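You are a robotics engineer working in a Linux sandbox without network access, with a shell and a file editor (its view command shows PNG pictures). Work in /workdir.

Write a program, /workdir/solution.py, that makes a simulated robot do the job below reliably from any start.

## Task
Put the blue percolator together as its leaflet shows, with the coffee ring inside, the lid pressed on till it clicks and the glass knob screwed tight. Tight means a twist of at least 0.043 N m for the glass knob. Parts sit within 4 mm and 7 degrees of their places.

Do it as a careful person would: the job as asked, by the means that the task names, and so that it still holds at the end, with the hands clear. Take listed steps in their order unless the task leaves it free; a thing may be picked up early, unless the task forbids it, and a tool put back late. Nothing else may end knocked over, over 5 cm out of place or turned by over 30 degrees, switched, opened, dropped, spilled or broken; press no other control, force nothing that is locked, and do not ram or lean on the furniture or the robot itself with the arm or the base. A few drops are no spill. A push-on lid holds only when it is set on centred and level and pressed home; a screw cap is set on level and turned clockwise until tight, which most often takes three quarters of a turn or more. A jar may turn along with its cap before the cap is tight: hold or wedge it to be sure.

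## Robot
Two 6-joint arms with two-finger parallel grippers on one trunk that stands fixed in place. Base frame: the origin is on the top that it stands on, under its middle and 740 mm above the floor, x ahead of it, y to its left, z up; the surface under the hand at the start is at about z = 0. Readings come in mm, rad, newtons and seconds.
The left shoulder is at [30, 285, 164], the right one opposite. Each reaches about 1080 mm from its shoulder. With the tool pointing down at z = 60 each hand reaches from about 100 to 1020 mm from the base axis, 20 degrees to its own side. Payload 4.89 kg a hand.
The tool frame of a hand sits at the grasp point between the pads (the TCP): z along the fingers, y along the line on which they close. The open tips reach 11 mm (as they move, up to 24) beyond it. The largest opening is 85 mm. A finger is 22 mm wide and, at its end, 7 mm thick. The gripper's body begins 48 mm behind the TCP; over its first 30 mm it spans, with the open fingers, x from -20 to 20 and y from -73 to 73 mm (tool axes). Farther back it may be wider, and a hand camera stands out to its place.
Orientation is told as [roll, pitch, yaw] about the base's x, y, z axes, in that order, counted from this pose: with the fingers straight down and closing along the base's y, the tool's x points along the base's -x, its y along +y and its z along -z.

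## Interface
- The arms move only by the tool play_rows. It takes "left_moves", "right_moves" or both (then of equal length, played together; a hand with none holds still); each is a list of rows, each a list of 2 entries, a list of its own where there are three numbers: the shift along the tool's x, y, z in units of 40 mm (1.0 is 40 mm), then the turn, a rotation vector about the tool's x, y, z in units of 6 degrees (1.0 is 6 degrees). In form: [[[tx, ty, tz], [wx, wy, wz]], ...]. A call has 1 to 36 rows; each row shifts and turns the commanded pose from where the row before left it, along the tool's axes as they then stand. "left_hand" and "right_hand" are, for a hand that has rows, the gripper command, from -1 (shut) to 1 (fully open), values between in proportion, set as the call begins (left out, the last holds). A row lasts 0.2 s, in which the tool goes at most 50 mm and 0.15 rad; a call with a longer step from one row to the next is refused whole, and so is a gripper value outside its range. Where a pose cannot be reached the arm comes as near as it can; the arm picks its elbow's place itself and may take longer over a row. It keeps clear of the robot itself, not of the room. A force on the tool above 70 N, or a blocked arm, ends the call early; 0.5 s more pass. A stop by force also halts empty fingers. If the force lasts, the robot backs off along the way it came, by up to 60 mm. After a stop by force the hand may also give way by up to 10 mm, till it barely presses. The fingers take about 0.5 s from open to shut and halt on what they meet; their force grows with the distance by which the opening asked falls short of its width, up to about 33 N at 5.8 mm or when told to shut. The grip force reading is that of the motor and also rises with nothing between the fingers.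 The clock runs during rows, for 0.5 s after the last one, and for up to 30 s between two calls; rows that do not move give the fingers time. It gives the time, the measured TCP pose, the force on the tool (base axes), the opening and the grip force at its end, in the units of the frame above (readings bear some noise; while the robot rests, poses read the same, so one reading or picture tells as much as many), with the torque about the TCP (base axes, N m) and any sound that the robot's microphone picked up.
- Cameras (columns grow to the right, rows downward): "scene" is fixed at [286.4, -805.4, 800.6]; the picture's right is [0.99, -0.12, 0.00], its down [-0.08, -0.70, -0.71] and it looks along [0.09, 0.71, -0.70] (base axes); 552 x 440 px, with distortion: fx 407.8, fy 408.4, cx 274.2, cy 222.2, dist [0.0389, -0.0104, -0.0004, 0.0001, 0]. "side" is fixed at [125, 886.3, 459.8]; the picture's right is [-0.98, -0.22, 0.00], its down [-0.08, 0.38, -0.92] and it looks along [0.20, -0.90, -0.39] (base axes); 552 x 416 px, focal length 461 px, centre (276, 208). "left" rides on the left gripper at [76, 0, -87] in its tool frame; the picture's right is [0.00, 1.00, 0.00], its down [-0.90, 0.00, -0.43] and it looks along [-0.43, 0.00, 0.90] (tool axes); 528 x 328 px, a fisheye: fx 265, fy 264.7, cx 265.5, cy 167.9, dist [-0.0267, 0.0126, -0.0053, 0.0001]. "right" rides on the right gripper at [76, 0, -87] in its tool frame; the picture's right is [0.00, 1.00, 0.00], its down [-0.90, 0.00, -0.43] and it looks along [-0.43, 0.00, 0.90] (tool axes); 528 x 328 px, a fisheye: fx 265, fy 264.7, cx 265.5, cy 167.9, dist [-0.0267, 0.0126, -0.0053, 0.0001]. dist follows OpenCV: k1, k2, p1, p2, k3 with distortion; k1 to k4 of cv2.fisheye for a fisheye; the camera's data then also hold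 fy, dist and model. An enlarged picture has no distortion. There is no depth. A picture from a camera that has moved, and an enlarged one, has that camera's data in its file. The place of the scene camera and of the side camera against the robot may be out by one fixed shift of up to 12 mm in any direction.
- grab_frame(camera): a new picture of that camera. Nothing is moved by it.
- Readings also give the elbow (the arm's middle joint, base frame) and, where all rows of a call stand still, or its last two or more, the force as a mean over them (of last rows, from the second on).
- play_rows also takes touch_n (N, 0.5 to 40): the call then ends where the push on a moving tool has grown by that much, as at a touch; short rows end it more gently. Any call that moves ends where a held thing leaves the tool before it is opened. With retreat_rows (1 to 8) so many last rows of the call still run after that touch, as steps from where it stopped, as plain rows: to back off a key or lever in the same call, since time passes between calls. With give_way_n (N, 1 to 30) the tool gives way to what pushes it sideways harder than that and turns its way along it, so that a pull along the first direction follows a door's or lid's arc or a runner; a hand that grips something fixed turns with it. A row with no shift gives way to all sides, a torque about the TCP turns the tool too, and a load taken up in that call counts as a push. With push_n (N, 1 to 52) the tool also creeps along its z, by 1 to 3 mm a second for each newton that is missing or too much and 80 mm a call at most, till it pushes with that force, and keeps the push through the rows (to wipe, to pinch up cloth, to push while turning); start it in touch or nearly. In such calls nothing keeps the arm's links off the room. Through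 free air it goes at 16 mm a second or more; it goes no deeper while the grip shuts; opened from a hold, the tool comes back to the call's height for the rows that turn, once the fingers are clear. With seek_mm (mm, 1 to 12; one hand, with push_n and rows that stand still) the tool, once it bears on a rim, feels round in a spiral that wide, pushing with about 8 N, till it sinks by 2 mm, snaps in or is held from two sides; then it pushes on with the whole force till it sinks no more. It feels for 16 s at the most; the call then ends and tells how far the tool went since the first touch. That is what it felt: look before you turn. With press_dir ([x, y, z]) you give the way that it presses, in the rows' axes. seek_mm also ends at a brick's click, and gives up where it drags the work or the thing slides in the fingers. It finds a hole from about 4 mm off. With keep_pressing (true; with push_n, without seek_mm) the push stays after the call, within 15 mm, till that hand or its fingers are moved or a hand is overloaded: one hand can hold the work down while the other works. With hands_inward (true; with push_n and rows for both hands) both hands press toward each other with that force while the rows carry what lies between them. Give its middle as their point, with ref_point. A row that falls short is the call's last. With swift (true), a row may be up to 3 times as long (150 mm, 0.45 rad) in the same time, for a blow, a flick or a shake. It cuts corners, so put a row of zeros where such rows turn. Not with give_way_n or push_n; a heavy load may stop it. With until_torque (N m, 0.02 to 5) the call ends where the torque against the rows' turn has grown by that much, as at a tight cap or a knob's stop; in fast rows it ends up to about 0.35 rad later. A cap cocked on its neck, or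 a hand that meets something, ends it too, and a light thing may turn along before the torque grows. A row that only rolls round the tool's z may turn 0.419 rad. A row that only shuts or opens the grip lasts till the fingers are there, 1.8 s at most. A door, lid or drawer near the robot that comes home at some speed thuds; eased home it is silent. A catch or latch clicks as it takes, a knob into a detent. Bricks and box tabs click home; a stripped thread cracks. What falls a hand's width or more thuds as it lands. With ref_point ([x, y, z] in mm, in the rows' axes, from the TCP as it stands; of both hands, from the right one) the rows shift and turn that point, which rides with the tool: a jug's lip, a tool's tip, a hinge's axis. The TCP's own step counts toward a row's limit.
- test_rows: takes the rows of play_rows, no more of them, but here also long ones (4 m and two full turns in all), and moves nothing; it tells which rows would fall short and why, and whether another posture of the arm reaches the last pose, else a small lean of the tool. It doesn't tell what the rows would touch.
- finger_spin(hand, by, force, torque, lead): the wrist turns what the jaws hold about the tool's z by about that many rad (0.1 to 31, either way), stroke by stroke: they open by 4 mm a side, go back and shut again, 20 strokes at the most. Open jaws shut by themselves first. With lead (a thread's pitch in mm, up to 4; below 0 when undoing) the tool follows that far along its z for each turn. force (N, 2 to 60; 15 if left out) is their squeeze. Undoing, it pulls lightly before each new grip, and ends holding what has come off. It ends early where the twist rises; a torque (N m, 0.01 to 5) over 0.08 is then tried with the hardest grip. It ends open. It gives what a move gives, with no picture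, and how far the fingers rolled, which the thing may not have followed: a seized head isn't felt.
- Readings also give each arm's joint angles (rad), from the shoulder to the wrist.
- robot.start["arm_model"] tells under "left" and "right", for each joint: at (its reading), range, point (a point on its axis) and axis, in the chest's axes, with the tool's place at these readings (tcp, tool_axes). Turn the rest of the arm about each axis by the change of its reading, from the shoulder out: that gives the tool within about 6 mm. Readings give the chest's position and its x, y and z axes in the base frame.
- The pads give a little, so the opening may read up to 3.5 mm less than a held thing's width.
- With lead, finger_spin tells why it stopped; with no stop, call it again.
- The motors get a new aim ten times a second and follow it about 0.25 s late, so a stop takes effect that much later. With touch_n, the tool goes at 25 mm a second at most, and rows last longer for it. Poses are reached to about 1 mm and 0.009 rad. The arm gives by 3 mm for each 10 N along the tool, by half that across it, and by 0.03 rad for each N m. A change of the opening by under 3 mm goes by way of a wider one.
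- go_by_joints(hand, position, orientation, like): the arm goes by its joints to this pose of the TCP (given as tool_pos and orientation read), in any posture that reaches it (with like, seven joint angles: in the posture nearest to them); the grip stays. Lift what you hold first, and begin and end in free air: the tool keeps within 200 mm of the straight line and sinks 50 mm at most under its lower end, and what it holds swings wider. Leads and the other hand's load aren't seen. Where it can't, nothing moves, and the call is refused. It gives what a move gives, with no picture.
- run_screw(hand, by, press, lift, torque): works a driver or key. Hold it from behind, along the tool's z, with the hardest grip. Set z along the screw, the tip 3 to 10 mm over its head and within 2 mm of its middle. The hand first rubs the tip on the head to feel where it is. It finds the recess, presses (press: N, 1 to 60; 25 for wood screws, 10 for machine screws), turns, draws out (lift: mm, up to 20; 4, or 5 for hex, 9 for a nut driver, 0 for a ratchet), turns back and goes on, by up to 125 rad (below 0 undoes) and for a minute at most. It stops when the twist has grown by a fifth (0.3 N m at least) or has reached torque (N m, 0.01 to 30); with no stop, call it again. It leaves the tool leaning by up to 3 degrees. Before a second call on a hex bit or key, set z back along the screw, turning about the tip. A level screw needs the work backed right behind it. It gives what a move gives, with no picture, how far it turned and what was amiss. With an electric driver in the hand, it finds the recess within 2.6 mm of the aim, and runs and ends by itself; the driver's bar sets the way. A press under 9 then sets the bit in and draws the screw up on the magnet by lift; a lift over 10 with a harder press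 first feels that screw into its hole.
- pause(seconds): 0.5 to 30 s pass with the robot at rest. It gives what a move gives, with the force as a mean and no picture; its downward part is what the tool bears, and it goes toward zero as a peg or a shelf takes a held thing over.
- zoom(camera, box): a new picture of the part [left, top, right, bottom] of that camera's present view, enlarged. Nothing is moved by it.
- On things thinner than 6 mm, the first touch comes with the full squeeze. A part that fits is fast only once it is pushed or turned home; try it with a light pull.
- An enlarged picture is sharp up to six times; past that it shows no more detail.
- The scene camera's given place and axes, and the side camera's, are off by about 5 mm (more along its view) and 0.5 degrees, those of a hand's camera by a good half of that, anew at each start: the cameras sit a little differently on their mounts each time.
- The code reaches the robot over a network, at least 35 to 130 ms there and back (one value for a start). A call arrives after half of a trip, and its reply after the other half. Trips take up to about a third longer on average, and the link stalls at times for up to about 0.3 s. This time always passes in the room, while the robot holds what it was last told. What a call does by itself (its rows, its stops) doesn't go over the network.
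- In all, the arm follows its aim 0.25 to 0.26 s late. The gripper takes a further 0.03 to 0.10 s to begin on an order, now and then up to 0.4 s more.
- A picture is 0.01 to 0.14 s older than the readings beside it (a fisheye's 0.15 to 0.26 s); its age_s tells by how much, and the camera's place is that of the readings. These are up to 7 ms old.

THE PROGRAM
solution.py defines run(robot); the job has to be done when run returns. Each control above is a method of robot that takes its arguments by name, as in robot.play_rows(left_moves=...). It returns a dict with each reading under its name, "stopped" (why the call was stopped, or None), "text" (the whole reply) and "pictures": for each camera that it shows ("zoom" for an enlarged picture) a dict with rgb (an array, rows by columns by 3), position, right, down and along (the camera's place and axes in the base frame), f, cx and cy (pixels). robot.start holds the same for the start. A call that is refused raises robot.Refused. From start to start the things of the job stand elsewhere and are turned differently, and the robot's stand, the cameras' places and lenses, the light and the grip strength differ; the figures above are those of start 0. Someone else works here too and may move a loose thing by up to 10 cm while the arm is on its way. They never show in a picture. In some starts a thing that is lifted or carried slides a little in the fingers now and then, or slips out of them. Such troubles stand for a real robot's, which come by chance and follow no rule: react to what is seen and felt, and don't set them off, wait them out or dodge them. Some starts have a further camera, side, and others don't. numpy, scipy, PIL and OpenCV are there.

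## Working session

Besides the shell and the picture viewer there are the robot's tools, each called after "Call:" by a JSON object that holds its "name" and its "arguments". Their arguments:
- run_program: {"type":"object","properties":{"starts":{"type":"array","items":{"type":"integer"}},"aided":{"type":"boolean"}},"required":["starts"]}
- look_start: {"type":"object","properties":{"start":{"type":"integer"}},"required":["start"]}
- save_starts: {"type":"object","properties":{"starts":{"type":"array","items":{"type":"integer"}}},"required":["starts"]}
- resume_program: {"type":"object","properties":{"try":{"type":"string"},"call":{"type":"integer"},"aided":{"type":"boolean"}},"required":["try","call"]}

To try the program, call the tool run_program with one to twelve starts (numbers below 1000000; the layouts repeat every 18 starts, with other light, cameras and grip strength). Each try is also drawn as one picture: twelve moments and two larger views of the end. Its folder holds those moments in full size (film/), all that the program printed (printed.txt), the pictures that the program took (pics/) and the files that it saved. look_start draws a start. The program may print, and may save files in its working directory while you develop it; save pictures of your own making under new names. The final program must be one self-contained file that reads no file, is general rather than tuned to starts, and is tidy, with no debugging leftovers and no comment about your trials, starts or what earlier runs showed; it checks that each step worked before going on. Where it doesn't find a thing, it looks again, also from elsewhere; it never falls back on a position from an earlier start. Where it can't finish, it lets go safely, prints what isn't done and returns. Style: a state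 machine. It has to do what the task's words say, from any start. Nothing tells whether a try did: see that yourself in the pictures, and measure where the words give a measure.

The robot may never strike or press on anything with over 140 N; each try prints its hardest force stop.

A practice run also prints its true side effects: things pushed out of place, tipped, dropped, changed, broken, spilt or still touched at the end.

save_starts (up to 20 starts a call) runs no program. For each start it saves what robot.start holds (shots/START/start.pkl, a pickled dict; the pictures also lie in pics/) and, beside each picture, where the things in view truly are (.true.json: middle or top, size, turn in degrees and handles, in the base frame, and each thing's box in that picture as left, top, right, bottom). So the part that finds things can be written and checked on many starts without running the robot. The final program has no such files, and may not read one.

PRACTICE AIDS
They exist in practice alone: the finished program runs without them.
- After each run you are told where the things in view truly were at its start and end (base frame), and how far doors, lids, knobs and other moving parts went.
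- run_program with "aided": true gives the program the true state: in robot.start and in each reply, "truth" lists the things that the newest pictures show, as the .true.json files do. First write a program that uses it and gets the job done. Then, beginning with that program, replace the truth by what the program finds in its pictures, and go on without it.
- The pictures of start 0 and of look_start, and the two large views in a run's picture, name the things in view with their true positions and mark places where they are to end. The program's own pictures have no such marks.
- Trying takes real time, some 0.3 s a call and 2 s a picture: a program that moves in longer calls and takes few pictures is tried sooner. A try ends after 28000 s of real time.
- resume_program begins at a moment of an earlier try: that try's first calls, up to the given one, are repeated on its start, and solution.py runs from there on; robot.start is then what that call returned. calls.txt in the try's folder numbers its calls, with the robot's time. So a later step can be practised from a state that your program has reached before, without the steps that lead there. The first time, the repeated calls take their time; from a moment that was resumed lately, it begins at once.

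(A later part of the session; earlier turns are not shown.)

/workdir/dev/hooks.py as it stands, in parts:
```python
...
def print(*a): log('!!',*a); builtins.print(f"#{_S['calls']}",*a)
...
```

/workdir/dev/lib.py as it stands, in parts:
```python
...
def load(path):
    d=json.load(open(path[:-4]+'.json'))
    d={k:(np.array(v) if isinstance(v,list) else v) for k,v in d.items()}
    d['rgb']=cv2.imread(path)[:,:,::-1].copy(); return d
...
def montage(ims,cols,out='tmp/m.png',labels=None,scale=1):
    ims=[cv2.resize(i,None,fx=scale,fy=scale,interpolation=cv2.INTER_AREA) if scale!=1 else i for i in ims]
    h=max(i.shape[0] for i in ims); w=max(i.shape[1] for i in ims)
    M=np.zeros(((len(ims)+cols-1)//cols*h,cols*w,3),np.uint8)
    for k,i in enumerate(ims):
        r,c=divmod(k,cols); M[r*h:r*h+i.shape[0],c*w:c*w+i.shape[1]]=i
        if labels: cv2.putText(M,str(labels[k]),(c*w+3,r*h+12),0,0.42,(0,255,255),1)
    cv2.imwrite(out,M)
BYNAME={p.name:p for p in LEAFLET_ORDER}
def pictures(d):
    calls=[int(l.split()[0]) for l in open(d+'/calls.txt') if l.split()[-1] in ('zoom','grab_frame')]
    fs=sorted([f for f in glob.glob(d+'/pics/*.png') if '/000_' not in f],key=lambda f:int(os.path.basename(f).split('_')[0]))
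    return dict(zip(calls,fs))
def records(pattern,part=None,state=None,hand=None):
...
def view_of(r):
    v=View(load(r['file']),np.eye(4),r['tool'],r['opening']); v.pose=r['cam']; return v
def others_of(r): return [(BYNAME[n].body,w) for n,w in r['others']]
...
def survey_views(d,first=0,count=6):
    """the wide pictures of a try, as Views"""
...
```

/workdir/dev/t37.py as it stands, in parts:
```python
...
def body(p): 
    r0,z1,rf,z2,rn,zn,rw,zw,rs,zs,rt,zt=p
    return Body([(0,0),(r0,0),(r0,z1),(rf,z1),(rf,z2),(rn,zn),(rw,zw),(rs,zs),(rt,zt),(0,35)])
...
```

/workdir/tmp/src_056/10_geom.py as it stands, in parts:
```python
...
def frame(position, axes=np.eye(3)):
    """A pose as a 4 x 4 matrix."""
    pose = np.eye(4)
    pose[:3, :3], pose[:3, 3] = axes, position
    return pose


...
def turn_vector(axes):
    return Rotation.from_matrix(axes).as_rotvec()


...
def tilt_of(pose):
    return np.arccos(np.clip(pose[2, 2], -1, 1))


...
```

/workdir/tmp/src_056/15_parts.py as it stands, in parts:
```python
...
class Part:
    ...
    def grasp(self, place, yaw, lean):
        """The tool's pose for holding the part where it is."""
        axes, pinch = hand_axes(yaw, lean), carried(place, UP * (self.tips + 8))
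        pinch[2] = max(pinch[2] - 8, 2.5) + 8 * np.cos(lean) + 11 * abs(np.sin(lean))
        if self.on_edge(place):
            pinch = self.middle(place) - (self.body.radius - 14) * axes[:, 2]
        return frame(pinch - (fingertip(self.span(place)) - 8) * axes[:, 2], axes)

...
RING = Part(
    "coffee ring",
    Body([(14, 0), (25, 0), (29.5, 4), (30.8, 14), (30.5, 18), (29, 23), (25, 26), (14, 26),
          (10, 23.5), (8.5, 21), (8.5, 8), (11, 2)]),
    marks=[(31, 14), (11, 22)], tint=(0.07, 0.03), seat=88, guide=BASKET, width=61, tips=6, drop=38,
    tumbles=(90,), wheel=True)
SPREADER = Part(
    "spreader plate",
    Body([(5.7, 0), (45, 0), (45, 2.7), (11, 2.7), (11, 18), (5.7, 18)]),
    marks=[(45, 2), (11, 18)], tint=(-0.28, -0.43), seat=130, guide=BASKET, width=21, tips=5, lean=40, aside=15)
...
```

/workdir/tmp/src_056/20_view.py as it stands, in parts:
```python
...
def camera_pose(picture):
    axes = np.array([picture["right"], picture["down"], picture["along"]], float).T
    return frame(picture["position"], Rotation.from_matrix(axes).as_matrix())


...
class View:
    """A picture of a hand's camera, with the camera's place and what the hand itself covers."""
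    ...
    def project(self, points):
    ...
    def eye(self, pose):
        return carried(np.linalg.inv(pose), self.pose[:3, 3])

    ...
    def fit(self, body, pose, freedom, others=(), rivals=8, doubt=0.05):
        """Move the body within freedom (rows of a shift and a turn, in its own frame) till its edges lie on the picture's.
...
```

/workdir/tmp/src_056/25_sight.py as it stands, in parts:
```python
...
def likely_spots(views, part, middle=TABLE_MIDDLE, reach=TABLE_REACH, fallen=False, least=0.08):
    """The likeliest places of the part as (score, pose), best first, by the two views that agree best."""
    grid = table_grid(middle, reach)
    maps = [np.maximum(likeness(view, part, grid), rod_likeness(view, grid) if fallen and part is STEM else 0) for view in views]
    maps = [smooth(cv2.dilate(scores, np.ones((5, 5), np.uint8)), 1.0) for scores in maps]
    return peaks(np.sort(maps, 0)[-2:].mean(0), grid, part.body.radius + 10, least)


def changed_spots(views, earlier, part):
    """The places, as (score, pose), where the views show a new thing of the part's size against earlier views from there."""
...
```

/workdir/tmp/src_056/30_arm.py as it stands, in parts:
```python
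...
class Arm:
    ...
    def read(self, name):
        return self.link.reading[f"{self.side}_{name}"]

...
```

Call:
{"name": "run_program", "arguments": {"starts": [132,124,127,126], "aided": true}}

```text
start 132: the program ran to its end; ended at 519 s after 323 calls; force stops 0; side effects: none; picture: runs/057_start132/film.png
truly, at the start (base frame, mm): enamel percolator pot middle [200.0, -130.0, 73.0], turned 6.0 degrees; pump stem middle [323.0, 170.0, 80.0], turned -87.0 degrees; basket spring middle [195.0, 199.0, 8.0], turned 25.0 degrees; coffee basket middle [450.0, 130.0, 23.0], turned -162.0 degrees; coffee filter ring middle [356.0, 279.0, 13.0], turned -170.0 degrees; spreader plate middle [179.0, 98.0, 9.0], turned 65.0 degrees; percolator lid middle [455.0, -248.0, 18.0], turned -53.0 degrees; glass knob middle [325.0, 38.0, 18.0], turned -65.0 degrees; percolator leaflet middle [649.0, 75.0, 133.0], turned -90.0 degrees
truly, at the end (base frame, mm): enamel percolator pot middle [199.0, -128.0, 73.0], turned 3.0 degrees; pump stem middle [185.0, -129.0, 84.0], turned -139.0 degrees; coffee basket middle [185.0, -129.0, 107.0], turned 149.0 degrees; coffee filter ring middle [185.0, -129.0, 101.0], turned 147.0 degrees; spreader plate middle [185.0, -129.0, 139.0], turned 48.0 degrees; percolator lid middle [185.0, -129.0, 155.0], turned -24.0 degrees; glass knob middle [185.0, -129.0, 184.0], turned -68.0 degrees; red knob middle [355.0, 860.0, 14.0], turned -40.0 degrees; red knob middle [270.0, 860.0, 14.0], turned -155.0 degrees; burner cap middle [440.0, 860.0, 8.0], turned -90.0 degrees; small grate middle [440.0, 990.0, 21.0], turned -88.0 degrees; small grate middle [270.0, 990.0, 21.0], turned -92.0 degrees
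sounds snap calls 323 pics 65 real 976

start 124: the program ran to its end; ended at 623 s after 380 calls; force stops 0; side effects: none; picture: runs/057_start124/film.png
truly, at the start (base frame, mm): enamel percolator pot middle [168.0, 20.0, 73.0], turned 179.0 degrees; pump stem middle [432.0, -15.0, 80.0], turned 17.0 degrees; basket spring middle [256.0, 343.0, 8.0], turned -116.0 degrees; coffee basket middle [468.0, 266.0, 23.0], turned 71.0 degrees; coffee filter ring middle [321.0, -29.0, 13.0], turned -17.0 degrees; spreader plate middle [261.0, -447.0, 9.0], turned 101.0 degrees; percolator lid middle [404.0, -210.0, 18.0], turned -96.0 degrees; glass knob middle [196.0, -214.0, 18.0], turned 165.0 degrees; percolator leaflet middle [599.0, -25.0, 133.0], turned -90.0 degrees
truly, at the end (base frame, mm): enamel percolator pot middle [165.0, 20.0, 73.0], turned 177.0 degrees; pump stem middle [179.0, 19.0, 84.0], turned 3.0 degrees; basket spring middle [178.0, 19.0, 77.0], turned 144.0 degrees; coffee basket middle [179.0, 18.0, 107.0], turned 1.0 degrees; coffee filter ring middle [178.0, 18.0, 101.0], turned 10.0 degrees; spreader plate middle [178.0, 18.0, 139.0], turned -155.0 degrees; percolator lid middle [179.0, 20.0, 155.0], turned -53.0 degrees; glass knob middle [179.0, 20.0, 184.0], turned 174.0 degrees; short log middle [258.0, -850.0, 10.0], turned -91.0 degrees; short log middle [202.0, -850.0, 10.0], turned -89.0 degrees; long log middle [258.0, -1000.0, 10.0], turned -91.0 degrees; short log middle [146.0, -850.0, 10.0], turned -92.0 degrees
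#122 basket, carry: it slipped out of the fingers
sounds snap calls 380 pics 74 real 1149

start 127: the program ran to its end; ended at 545 s after 342 calls; force stops 0; side effects: none; picture: runs/057_start127/film.png
truly, at the start (base frame, mm): enamel percolator pot middle [376.0, 129.0, 73.0], turned 113.0 degrees; pump stem middle [250.0, 395.0, 80.0], turned -64.0 degrees; basket spring middle [188.0, 131.0, 8.0], turned 122.0 degrees; coffee basket middle [493.0, 464.0, 23.0], turned 51.0 degrees; coffee filter ring middle [147.0, 244.0, 13.0], turned 51.0 degrees; spreader plate middle [143.0, -244.0, 9.0], turned -98.0 degrees; percolator lid middle [414.0, -300.0, 18.0], turned -23.0 degrees; glass knob middle [325.0, -66.0, 18.0], turned 165.0 degrees; percolator leaflet middle [640.0, 120.0, 133.0], turned -93.0 degrees
truly, at the end (base frame, mm): enamel percolator pot middle [376.0, 128.0, 73.0], turned 110.0 degrees; pump stem middle [381.0, 115.0, 84.0], turned -124.0 degrees; coffee basket middle [381.0, 114.0, 107.0], turned 3.0 degrees; coffee filter ring middle [380.0, 113.0, 101.0], turned 51.0 degrees; spreader plate middle [381.0, 114.0, 139.0], turned -56.0 degrees; percolator lid middle [381.0, 115.0, 155.0], turned 19.0 degrees; glass knob middle [381.0, 115.0, 184.0], turned 177.0 degrees; percolator leaflet middle [640.0, 120.0, 133.0], turned -93.0 degrees; red knob middle [355.0, 860.0, 14.0], turned -40.0 degrees; red knob middle [270.0, 860.0, 14.0], turned -155.0 degrees; burner cap middle [440.0, 860.0, 8.0], turned -90.0 degrees; small grate middle [440.0, 990.0, 21.0], turned -88.0 degrees; small grate middle [270.0, 990.0, 21.0], turned -92.0 degrees
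sounds snap calls 342 pics 65 real 1028

start 126: the program ran to its end; ended at 555 s after 344 calls; force stops 0; side effects: none; picture: runs/057_start126/film.png
truly, at the start (base frame, mm): enamel percolator pot middle [411.0, -202.0, 73.0], turned -178.0 degrees; pump stem middle [212.0, 64.0, 80.0], turned 154.0 degrees; basket spring middle [320.0, 429.0, 8.0], turned 142.0 degrees; coffee basket middle [353.0, -59.0, 23.0], turned -22.0 degrees; coffee filter ring middle [403.0, 212.0, 13.0], turned -110.0 degrees; spreader plate middle [216.0, -85.0, 9.0], turned 114.0 degrees; percolator lid middle [353.0, -435.0, 18.0], turned -64.0 degrees; glass knob middle [117.0, -252.0, 18.0], turned -83.0 degrees; percolator leaflet middle [633.0, 45.0, 133.0], turned -92.0 degrees
truly, at the end (base frame, mm): enamel percolator pot middle [413.0, -193.0, 73.0], turned -178.0 degrees; pump stem middle [428.0, -192.0, 84.0], turned -161.0 degrees; basket spring middle [428.0, -191.0, 77.0], turned 125.0 degrees; coffee basket middle [427.0, -192.0, 107.0], turned 23.0 degrees; coffee filter ring middle [428.0, -192.0, 101.0], turned -113.0 degrees; spreader plate middle [428.0, -192.0, 139.0], turned 158.0 degrees; percolator lid middle [427.0, -192.0, 155.0], turned -21.0 degrees; glass knob middle [427.0, -192.0, 184.0], turned -54.0 degrees; short log middle [308.0, -850.0, 10.0], turned -91.0 degrees; percolator leaflet middle [633.0, 45.0, 133.0], turned -92.0 degrees; short log middle [252.0, -850.0, 10.0], turned -89.0 degrees; short log middle [196.0, -850.0, 10.0], turned -92.0 degrees; long log middle [308.0, -1000.0, 10.0], turned -91.0 degrees; long log middle [252.0, -1000.0, 10.0], turned -89.0 degrees; short log middle [140.0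, -850.0, 10.0], turned -88.0 degrees
sounds snap calls 344 pics 66 real 1031
```

```bash
cd /workdir && cat > dev/t70.py <<'E'
exec(open('dev/lib.py').read())
d=sys.argv[1]; lo,hi=int(sys.argv[2]),int(sys.argv[3])
F=pictures('runs/'+d)
ims=[];lab=[]
for c,f in F.items():
    if lo<=c<=hi:
        p=load(f); print(c,os.path.basename(f),np.round(p['position']),p['rgb'].shape[:2])
        im=cv2.imread(f); s=300/max(im.shape[:2]); ims.append(cv2.resize(im,None,fx=s,fy=s,interpolation=cv2.INTER_AREA)); lab.append(c)
montage(ims,6,labels=lab)
E
python dev/t70.py 056_start124 185 290
```

```text
186 218_zoom.png [ 203. -432.  158.] (528, 528)
198 231_zoom.png [181.  71. 438.] (528, 528)
200 233_zoom.png [182. -24. 328.] (528, 528)
201 234_zoom.png [182. -24. 328.] (528, 528)
209 243_zoom.png [181.  69. 439.] (528, 528)
211 245_zoom.png [182. -25. 324.] (528, 528)
212 246_zoom.png [182. -25. 324.] (528, 528)
226 262_zoom.png [ 225. -440.  334.] (528, 528)
229 265_zoom.png [ 226. -440.  167.] (528, 528)
240 277_zoom.png [156. 114. 427.] (528, 528)
242 279_zoom.png [187.  -5. 338.] (528, 528)
243 280_zoom.png [187.  -5. 338.] (528, 528)
254 292_zoom.png [192. -17. 369.] (528, 528)
257 295_zoom.png [ 335. -232.  313.] (528, 528)
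260 298_zoom.png [ 331. -230.  161.] (528, 528)
272 311_zoom.png [185.  16. 444.] (528, 528)
274 313_zoom.png [154. -35. 336.] (528, 528)
275 314_zoom.png [154. -35. 336.] (528, 528)
289 330_zoom.png [ 147. -159.  314.] (528, 528)
```

View /workdir/tmp/m.png

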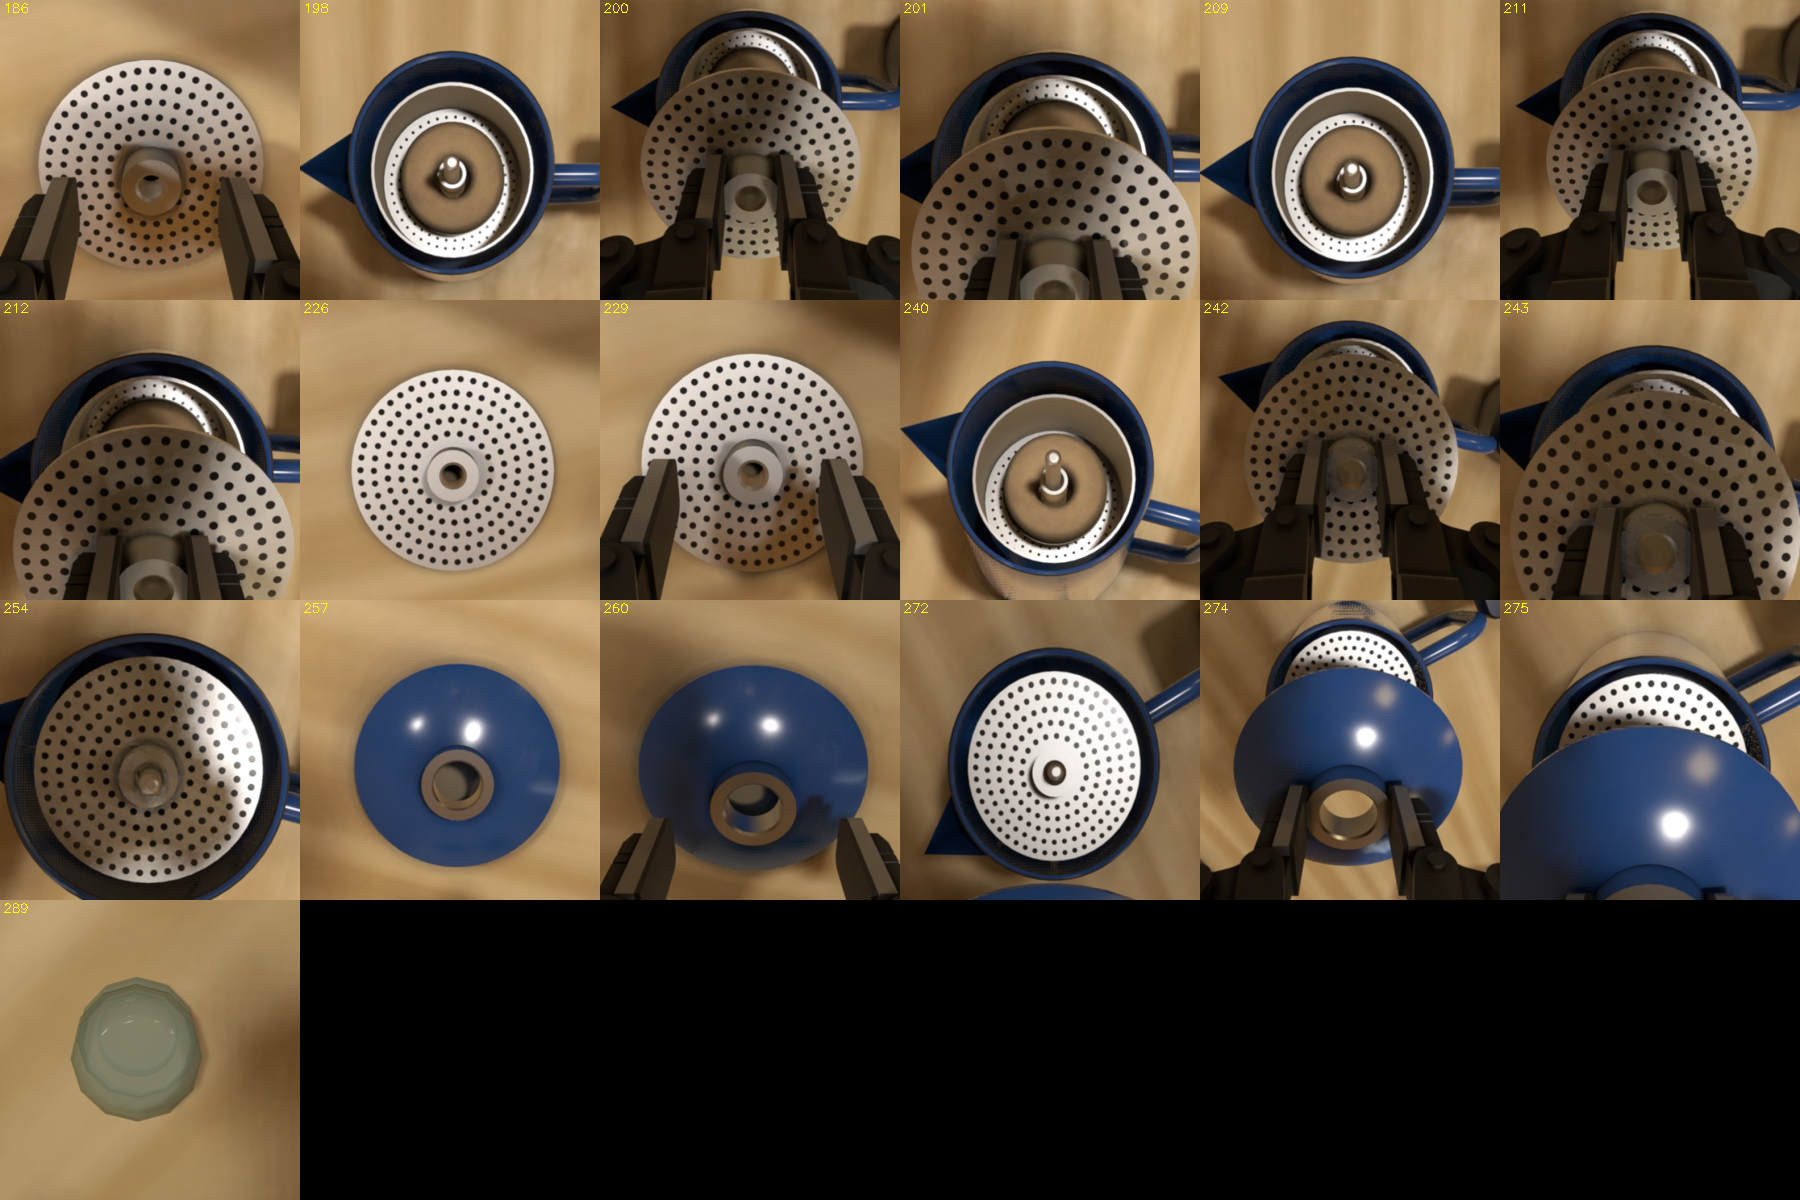

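```bash
cd /workdir && cat > dev/t71.py <<'E'
exec(open('dev/lib.py').read())
def shifts(*v): return [[*x,0,0,0] for x in v]
def go(run,c0,cs):
    F=pictures('runs/'+run)
    M=frame([76,0,-87],np.array([[0,1,0],[-0.9026,0,-0.4305],[-0.4305,0,0.9026]]).T)
    p=load(F[c0]); tool=camera_pose(p)@np.linalg.inv(M)
    lean=np.arcsin(tool[2,0]); print(run,'approach lean',np.degrees(lean).round(1))
    g=SPREADER.grasp(frame([0,0,0]),0,lean); held=np.linalg.inv(g)
    for c in cs:
        p=load(F[c]); tool=camera_pose(p)@np.linalg.inv(M)
        v=View(p,np.eye(4),tool,21)
        place=tool@held
        for fr in (shifts((0,0,9),(3,0,0),(0,2.5,0)), shifts((0,0,9),(4,0,0),(0,2.5,0))+[[-1,0,0,0,0.15,0]]):
            pose,q=v.fit(SPREADER.body,place,fr,doubt=0.01)
            d=np.linalg.inv(place)@pose
            print('  ',c,'q',round(q,2),'shift',d[:3,3].round(1),'tilt',np.degrees(turn_vector(d[:3,:3])).round(1),'tool lean',np.degrees(np.arcsin(tool[2,0])).round(1))
go('056_start124',186,[200,211]); go('056_start124',229,[242])
E
python dev/t71.py; python dev/t70.py 056_start127 185 270
```

```text
056_start124 approach lean 10.1
   200 q 0.43 shift [4.7 0.1 5. ] tilt [ 0. -0. -0.] tool lean 10.2
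   200 q 0.69 shift [4.3 0.2 3.2] tilt [ 0.   6.6 -0. ] tool lean 10.2
   211 q 0.44 shift [4.7 0.2 5. ] tilt [-0. -0.  0.] tool lean 10.1
   211 q 0.67 shift [4.3 0.1 3.2] tilt [0.  6.5 0. ] tool lean 10.1
056_start124 approach lean 20.1
   242 q 0.52 shift [ 4.3  0.2 -0.2] tilt [0. 0. 0.] tool lean 19.9
   242 q 0.53 shift [ 4.3  0.2 -0.2] tilt [ 0.  -0.5  0. ] tool lean 19.9
194 227_zoom.png [302. 162. 333.] (528, 528)
199 233_zoom.png [383. 193. 320.] (528, 528)
202 237_zoom.png [322.  84. 425.] (528, 528)
205 240_zoom.png [297.  90. 328.] (528, 528)
208 243_zoom.png [376. -11. 422.] (528, 528)
211 246_zoom.png [463. 106. 325.] (528, 528)
214 249_zoom.png [435.  76. 414.] (528, 528)
215 250_zoom.png [435.  76. 414.] (528, 528)
218 254_zoom.png [ 335. -305.  312.] (528, 528)
221 257_zoom.png [ 339. -300.  161.] (528, 528)
236 273_left.png [429. 279. 460.] (328, 528)
239 276_left.png [377.  30. 461.] (328, 528)
242 280_left.png [150. 150. 459.] (328, 528)
247 285_right.png [ 429. -280.  460.] (328, 528)
250 288_right.png [378. -30. 460.] (328, 528)
253 291_right.png [ 150. -149.  460.] (328, 528)
258 297_zoom.png [ 337. -285.  312.] (528, 528)
261 300_zoom.png [ 338. -286.  162.] (528, 528)
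```

```bash
cd /workdir && sed -n 40,80p dev/lib.py; cat > dev/t72.py <<'E'
exec(open('dev/lib.py').read())
R=records('0[345]*',hand=True)
import collections
print(len(R))
for r in R:
    if r['tilt'] is not None and r['tilt']>=2: print(r.get('run',r.get('file')),r['call'],r['part'],r['tilt'],round(r['q'],2))
print(collections.Counter(r['part'] for r in R))
print(R[0].keys())
E
python dev/t72.py; python dev/t70.py 056_start127 165 216
```

```text
        for r in pickle.load(open(f,'rb')):
            if part and r['part']!=P[part].name: continue
            if state and r['state'] not in state: continue
            if hand is not None and r['hand']!=hand: continue
            r['run']=d[5:]; r["file"]=files.get(r["call"]); out.append(r)
    return out
def view_of(r):
    v=View(load(r['file']),np.eye(4),r['tool'],r['opening']); v.pose=r['cam']; return v
def others_of(r): return [(BYNAME[n].body,w) for n,w in r['others']]
def show(r,pose=None,body=None,gamma=0.8):
    v=view_of(r); body=body or BYNAME[r['part']].body; pose=r['pose'] if pose is None else pose
    im=((np.ascontiguousarray(v.lens['rgb'][:,:,::-1])/255.)**gamma*255).astype(np.uint8)
    p,a=v.edges(body,pose,others_of(r))
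    if len(p):
      for u,w in v.project(carried(pose,p)): cv2.circle(im,(int(u*16),int(w*16)),14,(0,255,0),-1,cv2.LINE_AA,4)
    return im
MOUNT=None
def survey_views(d,first=0,count=6):
    """the wide pictures of a try, as Views"""
    global MOUNT
    if MOUNT is None:
        class R: start=pickle.load(open('shots/0/start.pkl','rb'))
        MOUNT=Arm(Link(R),'left').mount
    fs=[f for c,f in sorted(pictures(d).items()) if 'zoom' not in f][first:first+count]
    out=[]
    for f in fs:
        p=load(f); out.append(View(p,np.eye(4),camera_pose(p)@np.linalg.inv(MOUNT),85.0))
    return out
def layout(s):
    T={}
    for f in glob.glob(f'shots/{s%18}/pics/*.true.json'):
        for t in json.load(open(f))['things']: T[t['name']]=t
    if s%18==13: T['basket spring']=dict(centre=[116,160,8],foot_top_z=[0,16])
    return T
315
040_start73 180 spreader plate 2 0.58
042_start72 450 glass knob 6 0.71
051_start92 222 spreader plate 4 0.41
055_start112 215 spreader plate 2 0.56
Counter({'spreader plate': 50, 'pump stem': 49, 'spring': 45, 'lid': 45, 'glass knob': 44, 'basket': 42, 'coffee ring': 40})
dict_keys(['call', 'state', 'part', 'hand', 'cam', 'tool', 'opening', 'place', 'freedom', 'pose', 'q', 'least', 'truth', 'tilt', 'side', 'thing', 'others', 'run', 'file'])
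170 202_zoom.png [336. 142. 441.] (528, 528)
172 204_zoom.png [311. 156. 302.] (528, 528)
173 205_zoom.png [311. 156. 302.] (528, 528)
180 212_zoom.png [337. 145. 438.] (528, 528)
182 214_zoom.png [314. 156. 302.] (528, 528)
183 215_zoom.png [314. 156. 302.] (528, 528)
194 227_zoom.png [302. 162. 333.] (528, 528)
199 233_zoom.png [383. 193. 320.] (528, 528)
202 237_zoom.png [322.  84. 425.] (528, 528)
205 240_zoom.png [297.  90. 328.] (528, 528)
208 243_zoom.png [376. -11. 422.] (528, 528)
211 246_zoom.png [463. 106. 325.] (528, 528)
214 249_zoom.png [435.  76. 414.] (528, 528)
215 250_zoom.png [435.  76. 414.] (528, 528)
```

View /workdir/tmp/m.png

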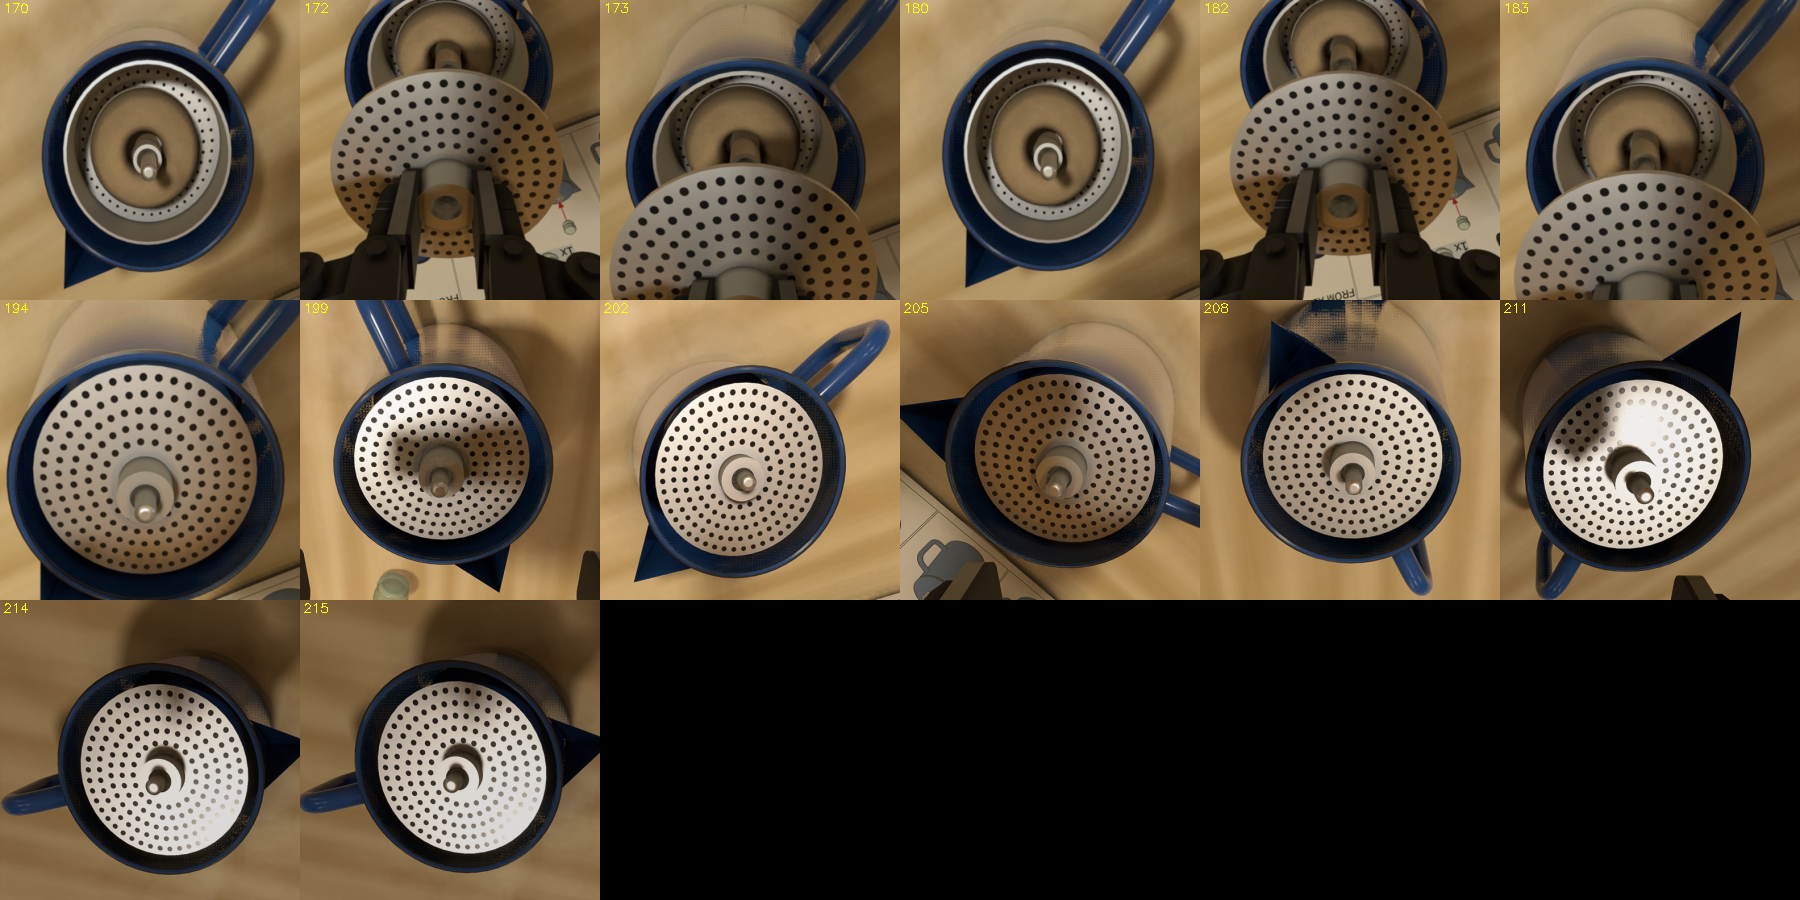

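```bash
cd /workdir && cat >> dev/t71.py <<'E'
F=pictures('runs/056_start127'); c0=max(c for c in F if c<165); go('056_start127',c0,[172,182])
E
python dev/t71.py | tail -5; cat > dev/t73.py <<'E'
exec(open('dev/lib.py').read())
from multiprocessing import Pool
def shifts(*v): return [[*x,0,0,0] for x in v]
R=[r for r in records('0[345]*',hand=True) if r['file'] and r['part'] not in('pump stem',)]
def f(r):
    part=BYNAME[r['part']]; v=view_of(r)
    fr=shifts((0, 0, max(9, (part.body.height - part.tips) / 2)),(3,0,0),(0,1.5,0))
    p0,q0=v.fit(part.body,r['place'],fr,others_of(r))
    t=time.process_time()
    a=0.12
    p1,q1=v.fit(part.body,r['place'],fr+[[-a*(part.tips+8),0,0,0,a,0]],others_of(r))
    return r['part'],r['run'],r['call'],r['tilt'],q0,q1,np.degrees(tilt_of(p1)),np.linalg.norm((p1-p0)[:2,3]),time.process_time()-t
with Pool(2) as p: O=p.map(f,R)
for n in BYNAME:
    o=[x for x in O if x[0]==n and x[3] is not None and x[3]<=1]
    if not o: continue
    a=np.array([x[4:] for x in o])
    print(n,len(o),'q0',np.percentile(a[:,0],[0,10,50]).round(2),'gain',np.percentile(a[:,1]-a[:,0],[0,50,90,100]).round(2),'tilt',np.percentile(a[:,2],[50,90,100]).round(1),'shift',np.percentile(a[:,3],[50,90,100]).round(1),'cpu',a[:,4].mean().round(2))
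for x in O:
    if (x[3] or 0)>1 or x[5]-x[4]>0.05: print([round(float(v),2) if isinstance(v,(float,np.floating)) else v for v in x])
E
OMP_NUM_THREADS=1 python dev/t73.py
```

```text
056_start127 approach lean -9.8
   172 q 0.41 shift [-0.8 -1.4  2.9] tilt [ 0. -0. -0.] tool lean -9.7
   172 q 0.71 shift [-0.4 -1.4  3.4] tilt [-0.  -4.8 -0. ] tool lean -9.7
   182 q 0.42 shift [-0.7 -1.3  2.9] tilt [ 0.  0. -0.] tool lean -9.9
   182 q 0.71 shift [-0.5 -1.4  3.4] tilt [ 0.  -4.6  0. ] tool lean -9.9
spring 25 q0 [0.56 0.65 0.7 ] gain [-0.04  0.06  0.12  0.23] tilt [2.  4.4 4.8] shift [0.3 1.5 2.5] cpu 0.17
basket 22 q0 [0.65 0.66 0.7 ] gain [-0.    0.    0.02  0.04] tilt [0.3 0.4 0.5] shift [0.1 0.2 0.4] cpu 0.32
coffee ring 20 q0 [0.52 0.53 0.59] gain [-0.05  0.04  0.09  0.1 ] tilt [4.1 4.8 5.2] shift [1.4 1.9 2.1] cpu 0.2
spreader plate 19 q0 [0.55 0.65 0.69] gain [-0.    0.    0.01  0.07] tilt [0.2 0.4 1.6] shift [0.  0.1 0.2] cpu 0.26
lid 20 q0 [0.66 0.67 0.72] gain [-0.    0.    0.01  0.01] tilt [0.3 0.5 0.5] shift [0.  0.1 0.2] cpu 0.31
glass knob 19 q0 [0.63 0.66 0.76] gain [-0.02  0.    0.01  0.06] tilt [0.9 1.5 1.7] shift [0.2 0.5 0.8] cpu 0.16
['spring', '048_start74', 99, 0, 0.64, 0.87, 2.14, 0.71, 0.16]
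['spring', '051_start85', 96, 1, 0.56, 0.66, 4.12, 0.26, 0.15]
['spring', '051_start87', 92, 0, 0.74, 0.79, 1.35, 1.05, 0.14]
['coffee ring', '051_start87', 154, 0, 0.56, 0.63, 4.19, 1.83, 0.17]
['spring', '051_start92', 112, 0, 0.69, 0.8, 1.77, 0.49, 0.17]
['coffee ring', '051_start92', 173, 0, 0.54, 0.6, 3.72, 1.36, 0.19]
['spreader plate', '051_start92', 222, 4, 0.41, 0.62, 4.29, 0.22, 0.25]
['coffee ring', '051_start93', 198, 0, 0.59, 0.67, 4.47, 1.7, 0.18]
['spring', '051_start94', 93, 0, 0.76, 0.84, 4.53, 0.08, 0.14]
['coffee ring', '051_start94', 147, 0, 0.6, 0.7, 4.24, 1.67, 0.19]
['spreader plate', '051_start94', 196, 1, 0.55, 0.62, 1.63, 0.11, 0.25]
['spring', '051_start95', 98, 0, 0.74, 0.84, 3.41, 0.07, 0.16]
['spring', '051_start96', 97, 0, 0.65, 0.75, 1.98, 1.95, 0.16]
['coffee ring', '051_start97', 195, 0, 0.59, 0.64, 4.6, 1.92, 0.18]
['spring', '051_start98', 94, 0, 0.71, 0.8, 3.88, 0.17, 0.17]
['spring', '051_start99', 115, 0, 0.67, 0.73, 2.43, 2.52, 0.18]
['spring', '054_start112', 103, 0, 0.72, 0.77, 2.35, 0.43, 0.15]
['spring', '054_start120', 90, 0, 0.65, 0.74, 3.34, 0.64, 0.18]
['spring', '055_start112', 101, 0, 0.71, 0.84, 1.93, 0.41, 0.15]
['spreader plate', '055_start112', 215, 2, 0.56, 0.68, 1.45, 0.15, 0.23]
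['coffee ring', '055_start117', 168, 0, 0.57, 0.66, 4.43, 2.07, 0.2]
['spring', '055_start138', 92, 0, 0.66, 0.79, 3.71, 0.45, 0.19]
['spring', '057_start124', 95, 0, 0.68, 0.77, 1.17, 0.39, 0.2]
['coffee ring', '057_start126', 155, 0, 0.52, 0.6, 3.87, 1.86, 0.21]
['spring', '057_start127', 102, 0, 0.7, 0.76, 1.06, 0.13, 0.14]
['spring', '057_start132', 113, 0, 0.67, 0.78, 3.08, 0.32, 0.14]
['glass knob', '057_start132', 260, 1, 0.66, 0.71, 1.1, 0.83, 0.23]
```

```bash
cd /workdir && sed -e "s/ and r\['part'\] not in('pump stem',)/ and r['part']=='pump stem'/" -e "s/p0,q0=v.fit(part.body,r\['place'\],fr,/p0,q0=v.fit(part.body,r['place'],fr+[[-0.03*104,0,0,0,0.03,0]],/" dev/t73.py > dev/t74.py && OMP_NUM_THREADS=1 python dev/t74.py; cat > dev/t75.py <<'E'
exec(open('dev/lib.py').read())
d='runs/056_start132'
V=survey_views(d,0,99); print(len(V))
first=V[:6]
for vs in (V[6:12],V[12:20],V[20:]):
    print('likely',[(round(float(s),2),p[:2,3].round().tolist()) for s,p in likely_spots(vs,RING,fallen=True)[:6]])
    print('changed',[(round(float(s),2),p[:2,3].round().tolist()) for s,p in changed_spots(vs,first,RING)[:8]])
ims=[]
for v in V[6:]:
    u,w=v.project(np.array([291,-115,13.])).astype(int)
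    im=np.pad(v.lens['rgb'][:,:,::-1],((300,300),(300,300),(0,0)))
    u=np.clip(u,-200,700);w=np.clip(w,-200,500)
    ims.append(cv2.resize(im[w+240:w+360,u+240:u+360],None,fx=2,fy=2))
montage(ims,7)
E
python dev/t75.py
```

```text
pump stem 25 q0 [0.62 0.75 0.78] gain [-0.02 -0.    0.    0.01] tilt [0.2 0.5 0.6] shift [0.  0.1 0.5] cpu 0.21
26
likely [(0.32, [290.0, -118.0]), (0.15, [106.0, -388.0]), (0.12, [96.0, 396.0]), (0.09, [28.0, 498.0]), (0.09, [78.0, -438.0]), (0.09, [24.0, -476.0])]
changed [(0.15, [308.0, -90.0])]
likely [(0.32, [288.0, -116.0]), (0.1, [98.0, 374.0]), (0.1, [98.0, -372.0]), (0.09, [76.0, -4.0]), (0.09, [64.0, 636.0]), (0.09, [226.0, 306.0])]
changed []
likely [(0.28, [290.0, -122.0]), (0.12, [104.0, 378.0]), (0.11, [134.0, -472.0]), (0.09, [102.0, 426.0]), (0.09, [104.0, -384.0]), (0.08, [30.0, -388.0])]
changed []
```

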